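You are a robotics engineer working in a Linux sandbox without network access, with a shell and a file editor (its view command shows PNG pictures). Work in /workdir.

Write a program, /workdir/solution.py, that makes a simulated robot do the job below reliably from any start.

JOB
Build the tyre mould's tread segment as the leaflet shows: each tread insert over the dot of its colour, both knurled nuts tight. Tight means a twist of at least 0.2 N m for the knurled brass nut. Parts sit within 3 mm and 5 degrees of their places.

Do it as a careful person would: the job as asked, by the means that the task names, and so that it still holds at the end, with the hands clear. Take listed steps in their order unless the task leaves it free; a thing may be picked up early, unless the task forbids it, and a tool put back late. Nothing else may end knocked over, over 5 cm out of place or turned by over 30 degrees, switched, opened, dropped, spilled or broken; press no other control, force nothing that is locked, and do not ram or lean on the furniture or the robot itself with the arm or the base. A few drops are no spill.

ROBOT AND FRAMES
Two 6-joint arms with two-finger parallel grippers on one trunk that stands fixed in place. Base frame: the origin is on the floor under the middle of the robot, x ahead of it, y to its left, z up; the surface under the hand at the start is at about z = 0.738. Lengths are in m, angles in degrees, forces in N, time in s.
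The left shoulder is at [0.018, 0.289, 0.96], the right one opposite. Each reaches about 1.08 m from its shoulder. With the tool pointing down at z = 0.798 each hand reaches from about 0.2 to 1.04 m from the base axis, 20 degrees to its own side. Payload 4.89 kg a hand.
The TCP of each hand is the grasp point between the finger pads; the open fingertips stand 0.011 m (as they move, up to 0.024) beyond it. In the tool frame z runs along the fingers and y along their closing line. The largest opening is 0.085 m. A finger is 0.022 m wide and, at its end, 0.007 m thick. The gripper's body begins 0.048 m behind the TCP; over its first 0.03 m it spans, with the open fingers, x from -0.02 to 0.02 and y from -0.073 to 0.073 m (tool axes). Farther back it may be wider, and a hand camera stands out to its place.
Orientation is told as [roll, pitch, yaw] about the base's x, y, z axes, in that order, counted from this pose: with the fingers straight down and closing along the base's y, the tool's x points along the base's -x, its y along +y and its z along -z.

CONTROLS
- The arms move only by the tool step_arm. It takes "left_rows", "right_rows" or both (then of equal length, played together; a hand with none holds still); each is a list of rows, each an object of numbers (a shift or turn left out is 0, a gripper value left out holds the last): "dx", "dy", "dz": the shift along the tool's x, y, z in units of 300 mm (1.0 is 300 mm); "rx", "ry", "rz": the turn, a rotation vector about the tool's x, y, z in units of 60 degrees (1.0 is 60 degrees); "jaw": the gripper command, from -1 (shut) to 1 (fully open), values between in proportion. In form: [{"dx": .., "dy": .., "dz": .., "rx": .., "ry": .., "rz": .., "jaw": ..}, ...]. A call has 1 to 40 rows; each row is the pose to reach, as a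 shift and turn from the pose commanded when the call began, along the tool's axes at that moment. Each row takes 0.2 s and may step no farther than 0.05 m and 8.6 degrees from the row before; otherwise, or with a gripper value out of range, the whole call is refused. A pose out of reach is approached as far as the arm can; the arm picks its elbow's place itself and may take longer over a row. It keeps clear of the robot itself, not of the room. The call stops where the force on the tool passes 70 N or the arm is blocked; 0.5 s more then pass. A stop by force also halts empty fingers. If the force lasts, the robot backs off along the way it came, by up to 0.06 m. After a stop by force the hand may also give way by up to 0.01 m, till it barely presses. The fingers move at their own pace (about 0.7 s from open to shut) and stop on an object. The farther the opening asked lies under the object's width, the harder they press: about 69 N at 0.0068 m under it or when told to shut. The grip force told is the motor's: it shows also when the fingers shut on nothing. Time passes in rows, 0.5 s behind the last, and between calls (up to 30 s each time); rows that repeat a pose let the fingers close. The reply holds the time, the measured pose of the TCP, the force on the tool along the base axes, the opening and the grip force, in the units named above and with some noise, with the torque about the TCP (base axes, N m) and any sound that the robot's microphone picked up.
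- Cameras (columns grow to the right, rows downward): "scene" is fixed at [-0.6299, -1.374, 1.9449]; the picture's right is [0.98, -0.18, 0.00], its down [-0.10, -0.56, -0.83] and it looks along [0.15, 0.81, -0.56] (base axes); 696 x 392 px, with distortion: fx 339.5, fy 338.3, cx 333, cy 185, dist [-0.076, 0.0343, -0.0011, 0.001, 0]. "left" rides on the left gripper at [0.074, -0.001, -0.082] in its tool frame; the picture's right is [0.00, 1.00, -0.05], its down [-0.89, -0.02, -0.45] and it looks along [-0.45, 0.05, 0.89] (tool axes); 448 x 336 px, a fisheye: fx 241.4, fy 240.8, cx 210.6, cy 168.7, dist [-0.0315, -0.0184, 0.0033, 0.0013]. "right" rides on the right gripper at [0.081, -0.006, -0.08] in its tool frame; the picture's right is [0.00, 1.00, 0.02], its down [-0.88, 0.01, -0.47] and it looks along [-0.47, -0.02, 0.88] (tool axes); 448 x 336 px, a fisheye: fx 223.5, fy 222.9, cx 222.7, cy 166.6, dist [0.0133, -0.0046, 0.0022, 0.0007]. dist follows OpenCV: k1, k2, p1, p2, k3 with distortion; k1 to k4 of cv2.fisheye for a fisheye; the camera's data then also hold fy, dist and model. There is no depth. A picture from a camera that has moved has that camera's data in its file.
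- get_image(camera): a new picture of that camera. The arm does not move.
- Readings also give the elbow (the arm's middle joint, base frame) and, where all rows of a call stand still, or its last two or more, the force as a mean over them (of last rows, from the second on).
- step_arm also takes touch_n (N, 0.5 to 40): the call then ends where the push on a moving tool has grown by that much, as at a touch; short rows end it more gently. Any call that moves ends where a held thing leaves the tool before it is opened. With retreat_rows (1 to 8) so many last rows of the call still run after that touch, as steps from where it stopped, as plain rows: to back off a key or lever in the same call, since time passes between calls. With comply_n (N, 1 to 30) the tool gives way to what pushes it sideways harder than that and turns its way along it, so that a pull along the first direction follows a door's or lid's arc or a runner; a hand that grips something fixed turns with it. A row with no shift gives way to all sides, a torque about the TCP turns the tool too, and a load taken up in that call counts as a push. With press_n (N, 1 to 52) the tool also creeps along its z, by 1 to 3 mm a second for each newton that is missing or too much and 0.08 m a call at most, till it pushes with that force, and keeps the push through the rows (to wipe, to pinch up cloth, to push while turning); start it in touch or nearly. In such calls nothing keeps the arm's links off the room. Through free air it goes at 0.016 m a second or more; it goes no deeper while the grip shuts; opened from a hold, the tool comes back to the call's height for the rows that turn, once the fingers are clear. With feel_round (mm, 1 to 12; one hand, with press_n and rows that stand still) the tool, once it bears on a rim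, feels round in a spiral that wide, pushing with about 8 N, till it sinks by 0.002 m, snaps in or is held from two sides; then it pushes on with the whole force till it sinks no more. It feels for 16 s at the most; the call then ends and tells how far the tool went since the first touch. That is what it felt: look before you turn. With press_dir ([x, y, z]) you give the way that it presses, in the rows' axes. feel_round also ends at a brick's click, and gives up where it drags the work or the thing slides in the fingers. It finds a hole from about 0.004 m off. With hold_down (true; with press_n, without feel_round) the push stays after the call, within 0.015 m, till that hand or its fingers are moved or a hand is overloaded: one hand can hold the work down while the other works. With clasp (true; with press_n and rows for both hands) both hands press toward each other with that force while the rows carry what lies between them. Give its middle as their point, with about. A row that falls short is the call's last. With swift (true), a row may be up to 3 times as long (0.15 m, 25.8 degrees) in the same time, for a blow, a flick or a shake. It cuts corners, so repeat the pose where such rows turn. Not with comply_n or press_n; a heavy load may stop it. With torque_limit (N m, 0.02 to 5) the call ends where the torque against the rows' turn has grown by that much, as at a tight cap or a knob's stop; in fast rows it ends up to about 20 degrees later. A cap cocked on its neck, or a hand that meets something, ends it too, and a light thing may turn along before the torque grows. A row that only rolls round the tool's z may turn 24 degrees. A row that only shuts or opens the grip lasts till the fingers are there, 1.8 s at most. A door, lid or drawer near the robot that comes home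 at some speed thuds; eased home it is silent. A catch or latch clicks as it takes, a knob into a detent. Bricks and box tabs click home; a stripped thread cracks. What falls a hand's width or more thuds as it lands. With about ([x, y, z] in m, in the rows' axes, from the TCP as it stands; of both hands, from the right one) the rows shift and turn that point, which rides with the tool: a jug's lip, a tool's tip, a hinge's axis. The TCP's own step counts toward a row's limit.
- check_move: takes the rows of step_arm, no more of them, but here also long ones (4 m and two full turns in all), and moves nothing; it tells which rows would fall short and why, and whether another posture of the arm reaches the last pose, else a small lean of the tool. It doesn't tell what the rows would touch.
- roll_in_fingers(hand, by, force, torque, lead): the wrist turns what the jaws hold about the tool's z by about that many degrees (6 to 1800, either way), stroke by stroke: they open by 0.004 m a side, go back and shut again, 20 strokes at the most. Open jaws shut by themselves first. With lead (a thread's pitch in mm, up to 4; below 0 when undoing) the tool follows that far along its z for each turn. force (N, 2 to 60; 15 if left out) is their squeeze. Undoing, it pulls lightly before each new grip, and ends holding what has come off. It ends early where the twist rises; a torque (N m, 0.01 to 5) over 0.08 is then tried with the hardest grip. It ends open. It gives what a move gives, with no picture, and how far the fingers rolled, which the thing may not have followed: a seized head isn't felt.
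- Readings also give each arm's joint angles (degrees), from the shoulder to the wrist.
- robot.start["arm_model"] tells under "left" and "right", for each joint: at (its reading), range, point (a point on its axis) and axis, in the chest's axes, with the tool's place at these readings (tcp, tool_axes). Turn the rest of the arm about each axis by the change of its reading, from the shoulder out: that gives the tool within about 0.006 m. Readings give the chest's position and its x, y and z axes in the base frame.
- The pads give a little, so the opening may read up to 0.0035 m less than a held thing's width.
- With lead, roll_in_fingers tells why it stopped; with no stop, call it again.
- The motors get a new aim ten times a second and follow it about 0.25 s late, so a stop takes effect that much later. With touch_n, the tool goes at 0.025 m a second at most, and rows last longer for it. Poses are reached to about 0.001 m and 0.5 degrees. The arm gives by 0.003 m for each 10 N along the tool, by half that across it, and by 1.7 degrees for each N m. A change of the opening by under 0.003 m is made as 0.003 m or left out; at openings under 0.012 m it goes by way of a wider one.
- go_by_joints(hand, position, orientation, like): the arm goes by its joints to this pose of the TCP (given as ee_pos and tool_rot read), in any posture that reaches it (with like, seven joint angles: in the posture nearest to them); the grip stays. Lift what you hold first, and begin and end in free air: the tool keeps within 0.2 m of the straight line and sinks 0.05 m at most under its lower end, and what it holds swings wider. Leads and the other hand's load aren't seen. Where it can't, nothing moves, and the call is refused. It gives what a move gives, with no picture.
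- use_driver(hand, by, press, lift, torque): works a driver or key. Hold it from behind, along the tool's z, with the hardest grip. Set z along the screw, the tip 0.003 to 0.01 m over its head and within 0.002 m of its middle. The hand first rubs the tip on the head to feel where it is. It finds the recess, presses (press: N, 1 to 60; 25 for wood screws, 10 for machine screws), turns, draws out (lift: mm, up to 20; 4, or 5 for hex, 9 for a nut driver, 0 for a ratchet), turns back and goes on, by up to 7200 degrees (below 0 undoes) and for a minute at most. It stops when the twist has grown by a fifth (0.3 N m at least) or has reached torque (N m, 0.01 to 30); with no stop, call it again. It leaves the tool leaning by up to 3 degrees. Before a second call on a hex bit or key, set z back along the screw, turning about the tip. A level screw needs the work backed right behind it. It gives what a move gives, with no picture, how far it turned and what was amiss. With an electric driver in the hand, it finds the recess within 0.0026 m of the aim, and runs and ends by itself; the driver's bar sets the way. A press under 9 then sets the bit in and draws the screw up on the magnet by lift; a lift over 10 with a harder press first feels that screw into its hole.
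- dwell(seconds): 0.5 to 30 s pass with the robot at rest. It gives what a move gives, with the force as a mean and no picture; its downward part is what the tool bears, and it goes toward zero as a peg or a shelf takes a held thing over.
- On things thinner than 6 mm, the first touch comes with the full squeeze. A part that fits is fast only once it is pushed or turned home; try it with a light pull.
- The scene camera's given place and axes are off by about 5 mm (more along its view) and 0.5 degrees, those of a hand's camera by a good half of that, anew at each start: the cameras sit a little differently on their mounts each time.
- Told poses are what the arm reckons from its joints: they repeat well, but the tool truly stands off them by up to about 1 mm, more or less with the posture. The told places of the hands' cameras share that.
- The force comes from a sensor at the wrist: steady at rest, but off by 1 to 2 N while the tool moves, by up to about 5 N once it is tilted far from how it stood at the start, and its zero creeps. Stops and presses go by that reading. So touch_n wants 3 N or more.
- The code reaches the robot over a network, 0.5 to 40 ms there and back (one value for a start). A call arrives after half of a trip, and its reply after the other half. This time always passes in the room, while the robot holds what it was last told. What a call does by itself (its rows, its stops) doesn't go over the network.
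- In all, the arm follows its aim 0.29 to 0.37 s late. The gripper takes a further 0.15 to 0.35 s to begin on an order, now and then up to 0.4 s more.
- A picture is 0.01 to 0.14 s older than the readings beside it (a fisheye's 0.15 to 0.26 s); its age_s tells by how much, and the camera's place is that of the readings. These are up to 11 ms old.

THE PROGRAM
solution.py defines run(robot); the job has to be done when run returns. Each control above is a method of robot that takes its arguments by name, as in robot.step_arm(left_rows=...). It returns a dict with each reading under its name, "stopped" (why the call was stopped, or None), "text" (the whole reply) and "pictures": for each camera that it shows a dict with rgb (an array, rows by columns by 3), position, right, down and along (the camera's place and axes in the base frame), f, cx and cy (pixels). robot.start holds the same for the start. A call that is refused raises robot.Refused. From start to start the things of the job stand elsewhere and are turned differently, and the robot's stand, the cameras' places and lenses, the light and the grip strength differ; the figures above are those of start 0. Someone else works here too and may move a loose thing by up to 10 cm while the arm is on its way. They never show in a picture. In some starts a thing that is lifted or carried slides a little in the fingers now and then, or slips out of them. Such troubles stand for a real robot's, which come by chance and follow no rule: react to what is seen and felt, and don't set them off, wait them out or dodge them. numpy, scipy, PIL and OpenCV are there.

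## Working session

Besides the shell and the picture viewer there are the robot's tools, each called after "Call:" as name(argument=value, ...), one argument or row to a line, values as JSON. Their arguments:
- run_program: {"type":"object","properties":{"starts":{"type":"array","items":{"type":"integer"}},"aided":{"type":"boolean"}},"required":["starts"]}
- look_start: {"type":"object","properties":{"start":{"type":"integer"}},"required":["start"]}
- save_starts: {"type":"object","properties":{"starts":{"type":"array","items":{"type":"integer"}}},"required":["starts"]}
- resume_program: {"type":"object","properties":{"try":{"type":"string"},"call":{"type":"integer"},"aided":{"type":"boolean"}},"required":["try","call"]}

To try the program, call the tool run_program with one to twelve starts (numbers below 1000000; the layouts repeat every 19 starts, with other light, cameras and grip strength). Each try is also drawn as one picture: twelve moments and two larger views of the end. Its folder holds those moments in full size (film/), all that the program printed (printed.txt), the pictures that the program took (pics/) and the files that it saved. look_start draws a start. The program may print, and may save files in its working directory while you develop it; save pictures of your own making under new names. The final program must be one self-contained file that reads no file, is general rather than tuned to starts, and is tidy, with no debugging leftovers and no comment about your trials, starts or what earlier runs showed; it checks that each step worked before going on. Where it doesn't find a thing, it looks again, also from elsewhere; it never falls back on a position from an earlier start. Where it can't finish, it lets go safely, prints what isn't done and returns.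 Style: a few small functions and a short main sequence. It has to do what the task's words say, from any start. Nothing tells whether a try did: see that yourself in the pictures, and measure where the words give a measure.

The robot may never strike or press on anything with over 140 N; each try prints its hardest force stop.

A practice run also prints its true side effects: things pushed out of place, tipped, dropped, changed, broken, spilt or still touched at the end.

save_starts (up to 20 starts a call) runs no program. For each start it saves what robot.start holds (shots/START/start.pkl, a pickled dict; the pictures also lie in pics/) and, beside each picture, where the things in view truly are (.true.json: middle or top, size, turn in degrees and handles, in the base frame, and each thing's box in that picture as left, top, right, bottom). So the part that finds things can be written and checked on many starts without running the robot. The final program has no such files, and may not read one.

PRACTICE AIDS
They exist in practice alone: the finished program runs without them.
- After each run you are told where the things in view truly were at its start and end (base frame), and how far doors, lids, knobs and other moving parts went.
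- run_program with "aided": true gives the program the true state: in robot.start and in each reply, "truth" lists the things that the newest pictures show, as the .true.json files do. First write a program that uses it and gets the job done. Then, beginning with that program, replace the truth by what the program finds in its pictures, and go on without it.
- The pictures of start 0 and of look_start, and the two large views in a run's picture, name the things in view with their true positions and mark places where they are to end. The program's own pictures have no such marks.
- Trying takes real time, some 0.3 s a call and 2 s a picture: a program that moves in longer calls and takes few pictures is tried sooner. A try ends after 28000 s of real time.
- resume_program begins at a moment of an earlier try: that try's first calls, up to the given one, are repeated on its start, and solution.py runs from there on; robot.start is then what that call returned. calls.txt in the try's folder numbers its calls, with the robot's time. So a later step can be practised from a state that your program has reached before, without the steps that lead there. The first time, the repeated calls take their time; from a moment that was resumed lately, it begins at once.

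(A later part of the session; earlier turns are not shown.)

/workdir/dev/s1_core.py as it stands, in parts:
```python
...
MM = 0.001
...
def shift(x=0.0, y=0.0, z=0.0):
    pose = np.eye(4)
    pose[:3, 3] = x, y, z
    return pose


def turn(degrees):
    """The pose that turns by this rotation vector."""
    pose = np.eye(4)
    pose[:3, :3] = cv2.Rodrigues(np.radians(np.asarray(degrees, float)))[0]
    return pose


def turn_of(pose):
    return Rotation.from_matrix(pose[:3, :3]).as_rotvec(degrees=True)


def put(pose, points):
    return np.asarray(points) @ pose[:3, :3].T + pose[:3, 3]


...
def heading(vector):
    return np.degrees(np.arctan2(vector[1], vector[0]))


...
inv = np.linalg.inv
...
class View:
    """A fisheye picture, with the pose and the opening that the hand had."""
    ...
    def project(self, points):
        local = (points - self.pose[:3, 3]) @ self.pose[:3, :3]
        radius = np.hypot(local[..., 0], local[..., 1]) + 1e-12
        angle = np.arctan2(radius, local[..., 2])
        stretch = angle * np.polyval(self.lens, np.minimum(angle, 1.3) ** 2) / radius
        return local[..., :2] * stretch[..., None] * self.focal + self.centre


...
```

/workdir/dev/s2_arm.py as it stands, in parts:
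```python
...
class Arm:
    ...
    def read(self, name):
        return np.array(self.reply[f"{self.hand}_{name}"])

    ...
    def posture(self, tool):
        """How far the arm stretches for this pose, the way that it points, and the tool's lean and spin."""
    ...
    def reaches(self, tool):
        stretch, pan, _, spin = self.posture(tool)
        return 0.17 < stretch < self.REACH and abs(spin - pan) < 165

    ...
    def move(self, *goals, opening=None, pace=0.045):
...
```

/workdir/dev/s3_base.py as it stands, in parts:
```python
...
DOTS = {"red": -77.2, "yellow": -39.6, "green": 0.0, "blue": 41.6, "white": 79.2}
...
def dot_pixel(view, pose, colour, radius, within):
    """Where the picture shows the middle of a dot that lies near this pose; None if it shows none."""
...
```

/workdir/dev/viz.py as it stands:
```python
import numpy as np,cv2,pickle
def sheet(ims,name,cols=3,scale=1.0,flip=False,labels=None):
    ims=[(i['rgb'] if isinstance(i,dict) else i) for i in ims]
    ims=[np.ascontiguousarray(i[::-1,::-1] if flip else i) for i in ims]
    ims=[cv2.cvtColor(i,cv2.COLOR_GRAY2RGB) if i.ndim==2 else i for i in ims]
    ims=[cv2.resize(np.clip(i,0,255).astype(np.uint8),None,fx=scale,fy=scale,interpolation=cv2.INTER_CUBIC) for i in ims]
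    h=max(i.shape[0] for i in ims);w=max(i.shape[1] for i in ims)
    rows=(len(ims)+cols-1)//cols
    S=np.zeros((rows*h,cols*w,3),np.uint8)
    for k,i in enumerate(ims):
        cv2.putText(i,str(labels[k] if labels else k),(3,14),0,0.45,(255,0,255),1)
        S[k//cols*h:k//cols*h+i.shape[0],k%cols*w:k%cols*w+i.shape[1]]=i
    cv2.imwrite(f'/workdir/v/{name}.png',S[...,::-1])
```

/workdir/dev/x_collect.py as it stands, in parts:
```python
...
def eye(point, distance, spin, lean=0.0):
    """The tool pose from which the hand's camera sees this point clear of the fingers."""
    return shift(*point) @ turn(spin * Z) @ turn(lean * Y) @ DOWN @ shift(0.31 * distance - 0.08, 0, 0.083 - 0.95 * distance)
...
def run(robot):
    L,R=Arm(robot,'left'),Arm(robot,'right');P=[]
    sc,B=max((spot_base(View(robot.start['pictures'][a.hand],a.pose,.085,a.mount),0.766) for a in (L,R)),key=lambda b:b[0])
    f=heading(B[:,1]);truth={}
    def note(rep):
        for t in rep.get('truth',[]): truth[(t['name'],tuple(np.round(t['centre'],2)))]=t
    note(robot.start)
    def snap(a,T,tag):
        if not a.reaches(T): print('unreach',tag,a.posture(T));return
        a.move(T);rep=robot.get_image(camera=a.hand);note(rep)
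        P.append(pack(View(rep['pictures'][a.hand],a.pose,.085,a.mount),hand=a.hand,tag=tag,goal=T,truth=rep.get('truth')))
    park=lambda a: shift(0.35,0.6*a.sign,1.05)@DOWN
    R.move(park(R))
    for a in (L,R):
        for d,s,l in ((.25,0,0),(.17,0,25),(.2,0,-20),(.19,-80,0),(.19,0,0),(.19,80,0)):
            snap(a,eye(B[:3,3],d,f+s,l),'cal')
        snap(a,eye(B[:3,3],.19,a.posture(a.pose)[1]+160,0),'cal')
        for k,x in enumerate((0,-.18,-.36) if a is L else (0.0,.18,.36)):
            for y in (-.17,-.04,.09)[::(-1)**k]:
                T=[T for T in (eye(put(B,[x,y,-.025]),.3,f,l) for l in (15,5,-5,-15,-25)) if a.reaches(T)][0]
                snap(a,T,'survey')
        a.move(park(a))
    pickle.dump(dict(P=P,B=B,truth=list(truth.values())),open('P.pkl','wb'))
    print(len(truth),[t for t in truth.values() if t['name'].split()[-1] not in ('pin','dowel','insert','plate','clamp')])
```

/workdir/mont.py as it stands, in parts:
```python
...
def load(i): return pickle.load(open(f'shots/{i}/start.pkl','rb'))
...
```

Call:
run_program(
  starts=[0,1,17],
  aided=true,
)

```text
start 0: the program ran to its end; ended at 96 s after 68 calls; force stops 0; side effects: none; picture: runs/004_start0/film.png
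truly, at the start (base frame, m): red-dot tread insert middle [0.672, 0.267, 0.761], turned 155.0 degrees; brass stud pin middle [0.69, -0.245, 0.744], turned -114.0 degrees; yellow-dot tread insert middle [0.546, 0.23, 0.764], turned 171.0 degrees; brass stud pin middle [0.351, -0.342, 0.751], turned 167.0 degrees; green-dot tread insert middle [0.698, 0.067, 0.762], turned 85.0 degrees; blue-dot tread insert middle [0.604, 0.114, 0.764], turned 58.0 degrees; brass stud pin middle [0.346, -0.26, 0.751], turned -104.0 degrees; white-dot tread insert middle [0.624, 0.213, 0.768], turned 111.0 degrees; brass stud pin middle [0.349, -0.218, 0.751], turned 91.0 degrees; steel dowel middle [0.686, -0.177, 0.752], turned 43.0 degrees; steel dowel middle [0.561, -0.409, 0.763], turned -8.0 degrees; steel dowel middle [0.646, -0.202, 0.763], turned -145.0 degrees; steel dowel middle [0.578, -0.264, 0.763], turned 138.0 degrees; blue shoulder plate middle [0.464, 0.126, 0.771], turned 28.0 degrees; black end clamp middle [0.667, -0.44, 0.759], turned -101.0 degrees; blue shoulder plate middle [0.416, -0.083, 0.771], turned -68.0 degrees
truly, at the end (base frame, m): red-dot tread insert middle [0.672, 0.267, 0.761], turned 155.0 degrees; brass stud pin middle [0.69, -0.245, 0.744], turned -114.0 degrees; yellow-dot tread insert middle [0.546, 0.23, 0.764], turned 171.0 degrees; brass stud pin middle [0.351, -0.342, 0.751], turned 167.0 degrees; green-dot tread insert middle [0.698, 0.067, 0.762], turned 85.0 degrees; blue-dot tread insert middle [0.604, 0.114, 0.764], turned 58.0 degrees; brass stud pin middle [0.346, -0.26, 0.751], turned -104.0 degrees; white-dot tread insert middle [0.624, 0.213, 0.768], turned 111.0 degrees; brass stud pin middle [0.349, -0.218, 0.751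], turned 91.0 degrees; steel dowel middle [0.686, -0.177, 0.752], turned 43.0 degrees; steel dowel middle [0.646, -0.202, 0.763], turned -145.0 degrees; steel dowel middle [0.578, -0.264, 0.763], turned 138.0 degrees; blue shoulder plate middle [0.464, 0.126, 0.771], turned 28.0 degrees; black end clamp middle [0.667, -0.44, 0.759], turned -101.0 degrees; blue shoulder plate middle [0.416, -0.083, 0.771], turned -68.0 degrees; black end clamp middle [0.63, -0.325, 0.771], turned 133.0 degrees
19 [{'name': 'knurled brass nut', 'centre': [0.41, -0.331, 0.757], 'size': [0.029, 0.029, 0.014], 'yaw': -163.0, 'tilt': 0, 'foot_top_z': [0.75, 0.764]}, {'name': 'knurled brass nut', 'centre': [0.42, -0.19, 0.757], 'size': [0.029, 0.029, 0.014], 'yaw': -103.0, 'tilt': 0, 'foot_top_z': [0.75, 0.764]}]

start 1: the program ran to its end; ended at 100 s after 68 calls; force stops 0; side effects: none; picture: runs/004_start1/film.png
truly, at the start (base frame, m): red-dot tread insert middle [0.596, -0.33, 0.765], turned 87.0 degrees; brass stud pin middle [0.372, -0.145, 0.748], turned 161.0 degrees; yellow-dot tread insert middle [0.677, 0.217, 0.761], turned -163.0 degrees; brass stud pin middle [0.48, -0.252, 0.76], turned 148.0 degrees; green-dot tread insert middle [0.785, 0.247, 0.759], turned -95.0 degrees; blue-dot tread insert middle [0.654, 0.284, 0.762], turned -154.0 degrees; brass stud pin middle [0.668, -0.19, 0.76], turned -82.0 degrees; white-dot tread insert middle [0.596, 0.238, 0.765], turned -14.0 degrees; brass stud pin middle [0.345, -0.253, 0.748], turned -98.0 degrees; steel dowel middle [0.53, -0.02, 0.76], turned 98.0 degrees; steel dowel middle [0.729, -0.09, 0.739], turned 79.0 degrees; steel dowel middle [0.675, -0.25, 0.749], turned -85.0 degrees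; steel dowel middle [0.686, -0.353, 0.749], turned -110.0 degrees; blue shoulder plate middle [0.513, 0.154, 0.771], turned 77.0 degrees; black end clamp middle [0.399, -0.034, 0.757], turned 162.0 degrees; blue shoulder plate middle [0.462, -0.119, 0.771], turned 68.0 degrees
truly, at the end (base frame, m): red-dot tread insert middle [0.596, -0.33, 0.765], turned 87.0 degrees; brass stud pin middle [0.372, -0.145, 0.748], turned 161.0 degrees; yellow-dot tread insert middle [0.677, 0.217, 0.761], turned -163.0 degrees; brass stud pin middle [0.48, -0.252, 0.76], turned 148.0 degrees; green-dot tread insert middle [0.785, 0.247, 0.759], turned -95.0 degrees; blue-dot tread insert middle [0.654, 0.284, 0.762], turned -154.0 degrees; brass stud pin middle [0.668, -0.19, 0.76], turned -82.0 degrees; white-dot tread insert middle [0.596, 0.238, 0.765], turned -14.0 degrees; brass stud pin middle [0.345, -0.253, 0.748], turned -98.0 degrees; steel dowel middle [0.53, -0.02, 0.76], turned 98.0 degrees; steel dowel middle [0.729, -0.09, 0.739], turned 79.0 degrees; steel dowel middle [0.675, -0.25, 0.749], turned -85.0 degrees; steel dowel middle [0.686, -0.353, 0.749], turned -110.0 degrees; blue shoulder plate middle [0.513, 0.154, 0.771], turned 77.0 degrees; black end clamp middle [0.399, -0.034, 0.757], turned 162.0 degrees; blue shoulder plate middle [0.462, -0.119, 0.771], turned 68.0 degrees
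19 [{'name': 'knurled brass nut', 'centre': [0.609, -0.234, 0.754], 'size': [0.03, 0.03, 0.015], 'yaw': 57.0, 'tilt': 0, 'foot_top_z': [0.747, 0.761]}, {'name': 'knurled brass nut', 'centre': [0.39, -0.175, 0.748], 'size': [0.03, 0.03, 0.015], 'yaw': 82.0, 'tilt': 90, 'foot_top_z': [0.729, 0.768]}]

start 17: the program ran to its end; ended at 93 s after 64 calls; force stops 0; side effects: none; picture: runs/004_start17/film.png
truly, at the start (base frame, m): red-dot tread insert middle [0.856, 0.172, 0.766], turned 9.0 degrees; yellow-dot tread insert middle [0.647, 0.231, 0.768], turned 116.0 degrees; brass stud pin middle [0.745, -0.243, 0.766], turned -136.0 degrees; green-dot tread insert middle [0.78, 0.246, 0.766], turned 41.0 degrees; blue-dot tread insert middle [0.583, 0.277, 0.768], turned -91.0 degrees; brass stud pin middle [0.708, -0.264, 0.766], turned 99.0 degrees; white-dot tread insert middle [0.676, 0.295, 0.771], turned -116.0 degrees; brass stud pin middle [0.656, -0.223, 0.748], turned -63.0 degrees; steel dowel middle [0.908, -0.074, 0.747], turned 104.0 degrees; steel dowel middle [0.62, -0.229, 0.756], turned 27.0 degrees; steel dowel middle [0.86, -0.052, 0.767], turned 102.0 degrees; steel dowel middle [0.683, -0.188, 0.767], turned -178.0 degrees; blue shoulder plate middle [0.608, 0.059, 0.777], turned -84.0 degrees; black end clamp middle [0.997, -0.22, 0.763], turned 179.0 degrees; blue shoulder plate middle [0.652, -0.108, 0.777], turned -15.0 degrees; black end clamp middle [0.888, -0.191, 0.775], turned -93.0 degrees
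truly, at the end (base frame, m): red-dot tread insert middle [0.856, 0.172, 0.766], turned 9.0 degrees; brass stud pin middle [0.898, -0.019, 0.748], turned 121.0 degrees; yellow-dot tread insert middle [0.647, 0.231, 0.768], turned 116.0 degrees; green-dot tread insert middle [0.78, 0.246, 0.766], turned 41.0 degrees; blue-dot tread insert middle [0.583, 0.277, 0.768], turned -91.0 degrees; white-dot tread insert middle [0.676, 0.295, 0.771], turned -116.0 degrees; brass stud pin middle [0.656, -0.223, 0.748], turned -63.0 degrees; steel dowel middle [0.908, -0.074, 0.747], turned 104.0 degrees; steel dowel middle [0.62, -0.229, 0.756], turned 27.0 degrees; steel dowel middle [0.86, -0.052, 0.767], turned 102.0 degrees; steel dowel middle [0.683, -0.188, 0.767], turned -178.0 degrees; blue shoulder plate middle [0.608, 0.059, 0.777], turned -84.0 degrees; black end clamp middle [0.997, -0.22, 0.763], turned 179.0 degrees; blue shoulder plate middle [0.652, -0.108, 0.777], turned -15.0 degrees; black end clamp middle [0.888, -0.191, 0.775], turned -93.0 degrees; knurled brass nut middle [0.651, -0.29, 0.75], turned -158.0 degrees
unreach cal (np.float64(0.8614187951486659), np.float64(-16.005726184823303), array([-5.19779227, 24.45369002,  0.        ]), np.float64(12.000000000000014))
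unreach cal (np.float64(0.8902060689302606), np.float64(19.491156257445596), array([-5.19779227, 24.45369002,  0.        ]), np.float64(12.0))
20 [{'name': 'knurled brass nut', 'centre': [0.651, -0.29, 0.75], 'size': [0.028, 0.028, 0.014], 'yaw': -158.0, 'tilt': 0, 'foot_top_z': [0.742, 0.757]}, {'name': 'knurled brass nut', 'centre': [0.692, -0.318, 0.761], 'size': [0.028, 0.028, 0.014], 'yaw': -153.0, 'tilt': 0, 'foot_top_z': [0.754, 0.768]}, {'name': 'mould carrier', 'centre': [0.768, 0.007, 0.789], 'size': [0.271, 0.103, 0.071], 'yaw': -77.0, 'tilt': 0, 'foot_top_z': [0.754, 0.824]}]
```

```bash
ls /workdir/runs
```

```text
002_start0
004_start0
004_start1
004_start17
```

```bash
cd /workdir/dev; cat >> s3_base.py <<'E'
def calibrate(views, base):
    """The camera's true seat on the hand, the base plate's pose and the parts' scale, from the dots."""
    def unpack(p):
        return shift(*p[:3] * MM) @ turn(p[3:6]), base @ shift(*p[6:9] * MM) @ turn(p[9] * Z), 0.965 + p[10] / 100

    def errors(p):
        mount, pose, scale = unpack(p)
        for view in views:
            view.pose = view.told @ mount
        misses = [view.project(put(pose, DOTS[colour] * MM * scale * X)) - pixel for view, colour, pixel in seen]
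        return np.hstack(misses + [0.05 * p[:6] / [3, 3, 3, 0.3, 0.3, 0.3]])

    values = np.zeros(11)
    for within in (25 * MM, 8 * MM):
        _, pose, scale = unpack(values)
        seen = [(view, colour, dot_pixel(view, pose @ shift(x * MM * scale), colour, 6 * MM * scale, within))
                for view in views for colour, x in DOTS.items()]
        seen = [sight for sight in seen if sight[2] is not None]
        result = least_squares(errors, values, loss="soft_l1", f_scale=0.2)
        values = result.x
    DBG.update(res=result,seen=seen)
    return unpack(values)
DBG={}

E
cat > ld.py <<'E'
import sys,time,pickle,glob;sys.path.insert(0,'/workdir/dev')
import os
for f in sorted(glob.glob('/workdir/dev/s[0-9]*.py')): exec(compile(open(f).read(),f,'exec'))
from viz import sheet
np.set_printoptions(precision=2,suppress=True,linewidth=170)
def unpack_view(d):
    v=View.__new__(View);v.__dict__.update(d);v.rgb=v.rgb.astype(np.float32);return v
def loadrun(name):
    D=pickle.load(open(f'/workdir/runs/{name}/P.pkl','rb'));D['V']=[unpack_view(d) for d in D['P']];return D
E
cat > t2.py <<'E'
from ld import *
for n in ('004_start0','004_start1','004_start17'):
    D=loadrun(n)
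    for h in ('left','right'):
        V=[v for v in D['V'] if v.hand==h and v.tag=='cal'];t=time.time()
        m,B,k=calibrate(V,D['B']);r=DBG['res']
        cov=np.linalg.inv(r.jac.T@r.jac)*np.mean(r.fun**2)
        print(n,h,len(DBG['seen']),r.x[:6],B[:3,3]*1000,round(heading(B[:,0]),2),round(k,4),'rms',np.sqrt(np.mean(r.fun**2)).round(3),abs(r.fun).max().round(2),round(time.time()-t,1));print('   sd',np.sqrt(np.diag(cov)))
    print([ (np.append((inv(v.goal)@v.tool)[:3,3]*1000,turn_of(inv(v.goal)@v.tool))).round(1).tolist() for v in D['V'][:7]])
E
python3 t2.py
```

```text
004_start0 left 35 [ 0.19  1.47 -4.2  -0.62 -0.22  0.09] [583.72 -97.49 770.59] -103.96 0.9469 rms 0.124 0.45 0.3
   sd [0.2  0.23 0.83 0.06 0.07 0.19 0.03 0.03 0.11 0.2  0.41]
004_start0 right 35 [-1.13  0.48 -2.87  0.16 -0.08 -0.22] [583.9  -97.67 770.08] -103.75 0.9533 rms 0.101 0.35 0.3
   sd [0.16 0.18 0.66 0.06 0.06 0.16 0.03 0.03 0.09 0.17 0.33]
[[-0.2, -0.1, 0.0, 0.2, 0.1, -0.2], [-0.3, 0.4, -0.0, -0.2, -0.1, 0.2], [0.5, -0.2, -0.5, 0.1, 0.1, 0.1], [-0.0, 0.4, 0.0, -0.3, 0.3, -0.3], [-0.2, -0.2, 0.4, 0.1, 0.1, 0.2], [-0.0, -0.5, -0.3, 0.2, 0.1, -0.3], [-0.9, 0.6, -0.2, -0.4, -0.2, 0.4]]
004_start1 left 35 [ 2.93  1.59  2.84 -0.06  0.04  0.17] [608.15  -9.73 768.92] -104.02 0.9949 rms 0.125 0.38 0.3
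   sd [0.21 0.2  0.8  0.06 0.07 0.2  0.04 0.04 0.12 0.21 0.42]
004_start1 right 35 [ 0.53 -0.23 -3.22 -0.2   0.1   0.34] [608.2   -9.66 768.49] -103.88 0.9978 rms 0.113 0.33 0.3
   sd [0.18 0.23 0.76 0.06 0.07 0.16 0.04 0.03 0.1  0.18 0.39]
[[0.4, -0.0, 0.1, -0.1, -0.1, -0.3], [-0.4, -0.3, -0.6, 0.1, -0.1, 0.1], [0.4, 0.2, -0.0, -0.1, 0.4, 0.1], [0.3, 0.2, -0.1, -0.2, -0.2, -0.0], [-0.1, -0.2, -0.1, -0.2, -0.2, -0.0], [-0.5, 0.1, 0.0, -0.0, 0.1, 0.2], [0.2, 0.4, -0.3, -0.3, -0.0, 0.1]]
004_start17 left 30 [-2.34 -1.13  5.16 -0.14  0.04  0.69] [766.57   6.48 774.47] -76.88 0.9406 rms 0.075 0.19 0.3
   sd [0.11 0.15 0.57 0.04 0.04 0.12 0.04 0.03 0.11 0.12 0.27]
004_start17 right 30 [ 4.41  2.68  2.7  -0.47  0.24  0.44] [766.54   5.68 774.5 ] -77.13 0.9402 rms 0.138 0.42 0.2
   sd [0.2  0.36 1.01 0.07 0.08 0.21 0.06 0.06 0.19 0.22 0.49]
[[0.2, 0.2, -0.2, 0.2, -0.2, -0.1], [-0.0, -0.2, 0.0, -0.3, -0.0, 0.2], [0.3, -0.3, -0.2, 0.2, -0.2, 0.1], [0.1, -0.2, -0.3, 0.2, -0.2, 0.1], [0.2, -0.4, 0.4, -0.2, 0.0, -0.3], [-0.6, -0.8, 0.0, -0.2, -0.2, 0.3], [0.4, -1.1, 0.4, -0.2, -0.1, -0.1]]
```

```bash
cd /workdir/dev; cat > t3.py <<'E'
from ld import *
ims=[]
for n in ('004_start0','004_start1','004_start17'):
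    D=loadrun(n)
    for h in ('left','right'):
        V=[v for v in D['V'] if v.hand==h]
        m,B,k=calibrate(V,D['B']);r=DBG['res']
        cov=np.linalg.inv(r.jac.T@r.jac)*np.mean(r.fun**2)
        print(n,h,len(DBG['seen']),r.x[:6],B[:3,3]*1000,round(heading(B[:,0]),2),round(k,4),'rms',np.sqrt(np.mean(r.fun**2)).round(3),abs(r.fun).max().round(2));print('   sd',np.sqrt(np.diag(cov)))
sheet([v.rgb for v in D['V'] if v.tag=='survey'][6:],'a',4,1,True)
E
python3 t3.py
```

```text
004_start0 left 68 [-0.2   2.01 -5.27 -0.51 -0.05 -0.09] [583.74 -97.49 770.58] -103.72 0.952 rms 0.136 0.4
   sd [0.08 0.1  0.13 0.02 0.02 0.01 0.03 0.03 0.1  0.03 0.06]
004_start0 right 75 [-0.87 -0.37 -2.55 -0.1  -0.15 -0.18] [583.87 -97.69 770.37] -103.79 0.9504 rms 0.141 0.73
   sd [0.07 0.1  0.14 0.02 0.02 0.01 0.03 0.03 0.1  0.03 0.06]
004_start1 left 73 [ 3.47  1.68  2.88 -0.01 -0.09 -0.02] [608.1   -9.76 768.88] -103.86 0.9949 rms 0.208 1.55
   sd [0.13 0.15 0.23 0.04 0.03 0.02 0.05 0.05 0.15 0.04 0.1 ]
004_start1 right 75 [ 0.59 -0.19 -2.65 -0.16  0.1   0.33] [608.18  -9.7  768.52] -103.86 0.995 rms 0.139 0.4
   sd [0.08 0.11 0.14 0.02 0.02 0.01 0.03 0.03 0.1  0.03 0.06]
004_start17 left 65 [-2.47 -1.01  6.07 -0.1   0.1   0.43] [766.55   6.36 774.62] -76.6 0.935 rms 0.158 0.8
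   sd [0.1  0.16 0.21 0.03 0.03 0.02 0.03 0.03 0.2  0.03 0.07]
004_start17 right 61 [ 4.11  3.08  3.41 -0.35  0.39  0.09] [766.5    5.56 774.85] -76.72 0.9353 rms 0.136 0.37
   sd [0.09 0.16 0.15 0.03 0.02 0.01 0.03 0.03 0.17 0.02 0.06]
```

View /workdir/v/a.png

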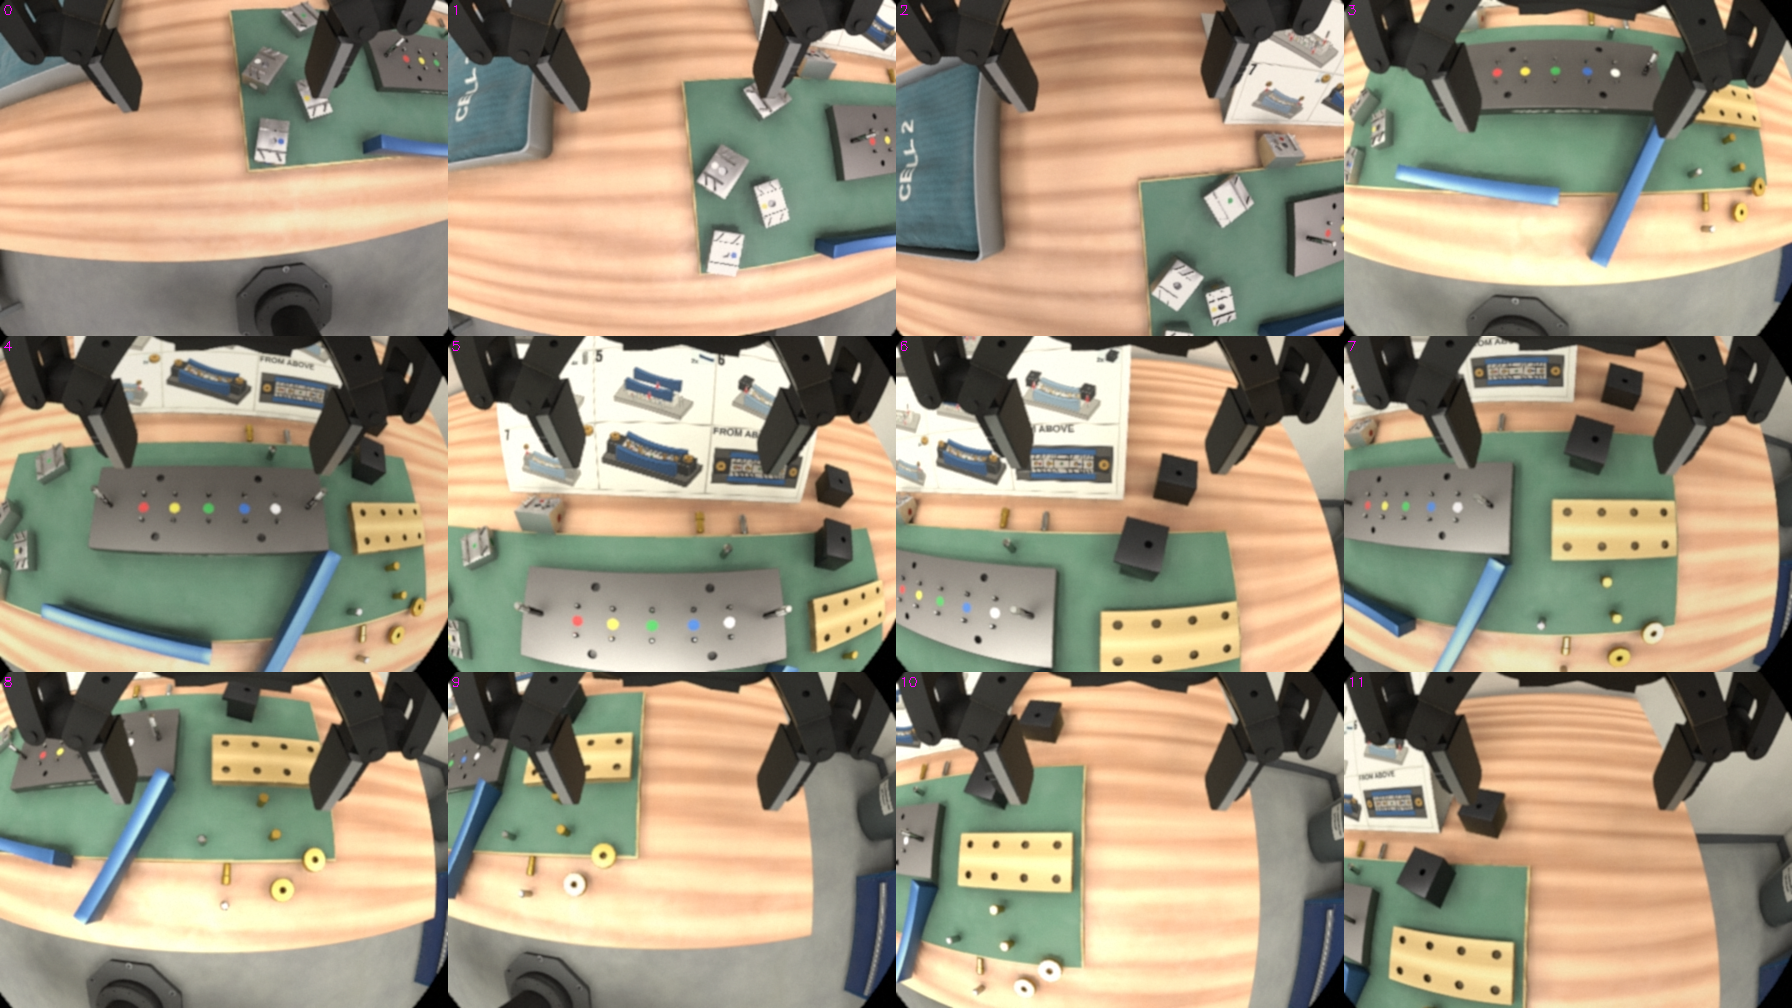

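```bash
cd /workdir/dev; python3 - <<'E'
s=open('x_collect.py').read()
s=s.replace("""    pickle.dump(""","""    rng=np.random.default_rng(int(abs(B[0,3])*1e5))
    for a in (R,L):
        for t in sorted(list(truth.values()),key=lambda t:t['centre'][1]):
            if 'carrier' in t['name'] or (put(inv(B),t['centre'])[0]>0)!=(a is R): continue
            s0=rng.uniform(-70,70)
            for s in (s0,s0-70*np.sign(s0)):
                Ts=[T for T in (eye(t['centre'],.18,f+s,0)for _ in [0]) if a.reaches(T)] or [T for T in (shift(*t['centre'])@turn(-l*Y)@eye([0,0,0],.2,f+s,0) for l in (10,20,30)) if a.reaches(T)]
                if Ts:
                    a.move(shift(z=.05)@a.pose,shift(z=.05)@Ts[0]);snap(a,Ts[0],'close');P[-1]['thing']=t
        a.move(shift(z=.1)@a.pose,park(a))
    pickle.dump(""")
s=s.replace("""    print(len(truth),[t for t in truth.values() if t['name'].split()[-1] not in ('pin','dowel','insert','plate','clamp')])""","")
s=s.replace("print('unreach',tag,a.posture(T));","")
open('x_collect.py','w').write(s)
E
cat s1_core.py s2_arm.py s3_base.py x_collect.py > ../solution.py
```

```text
(no output)
```

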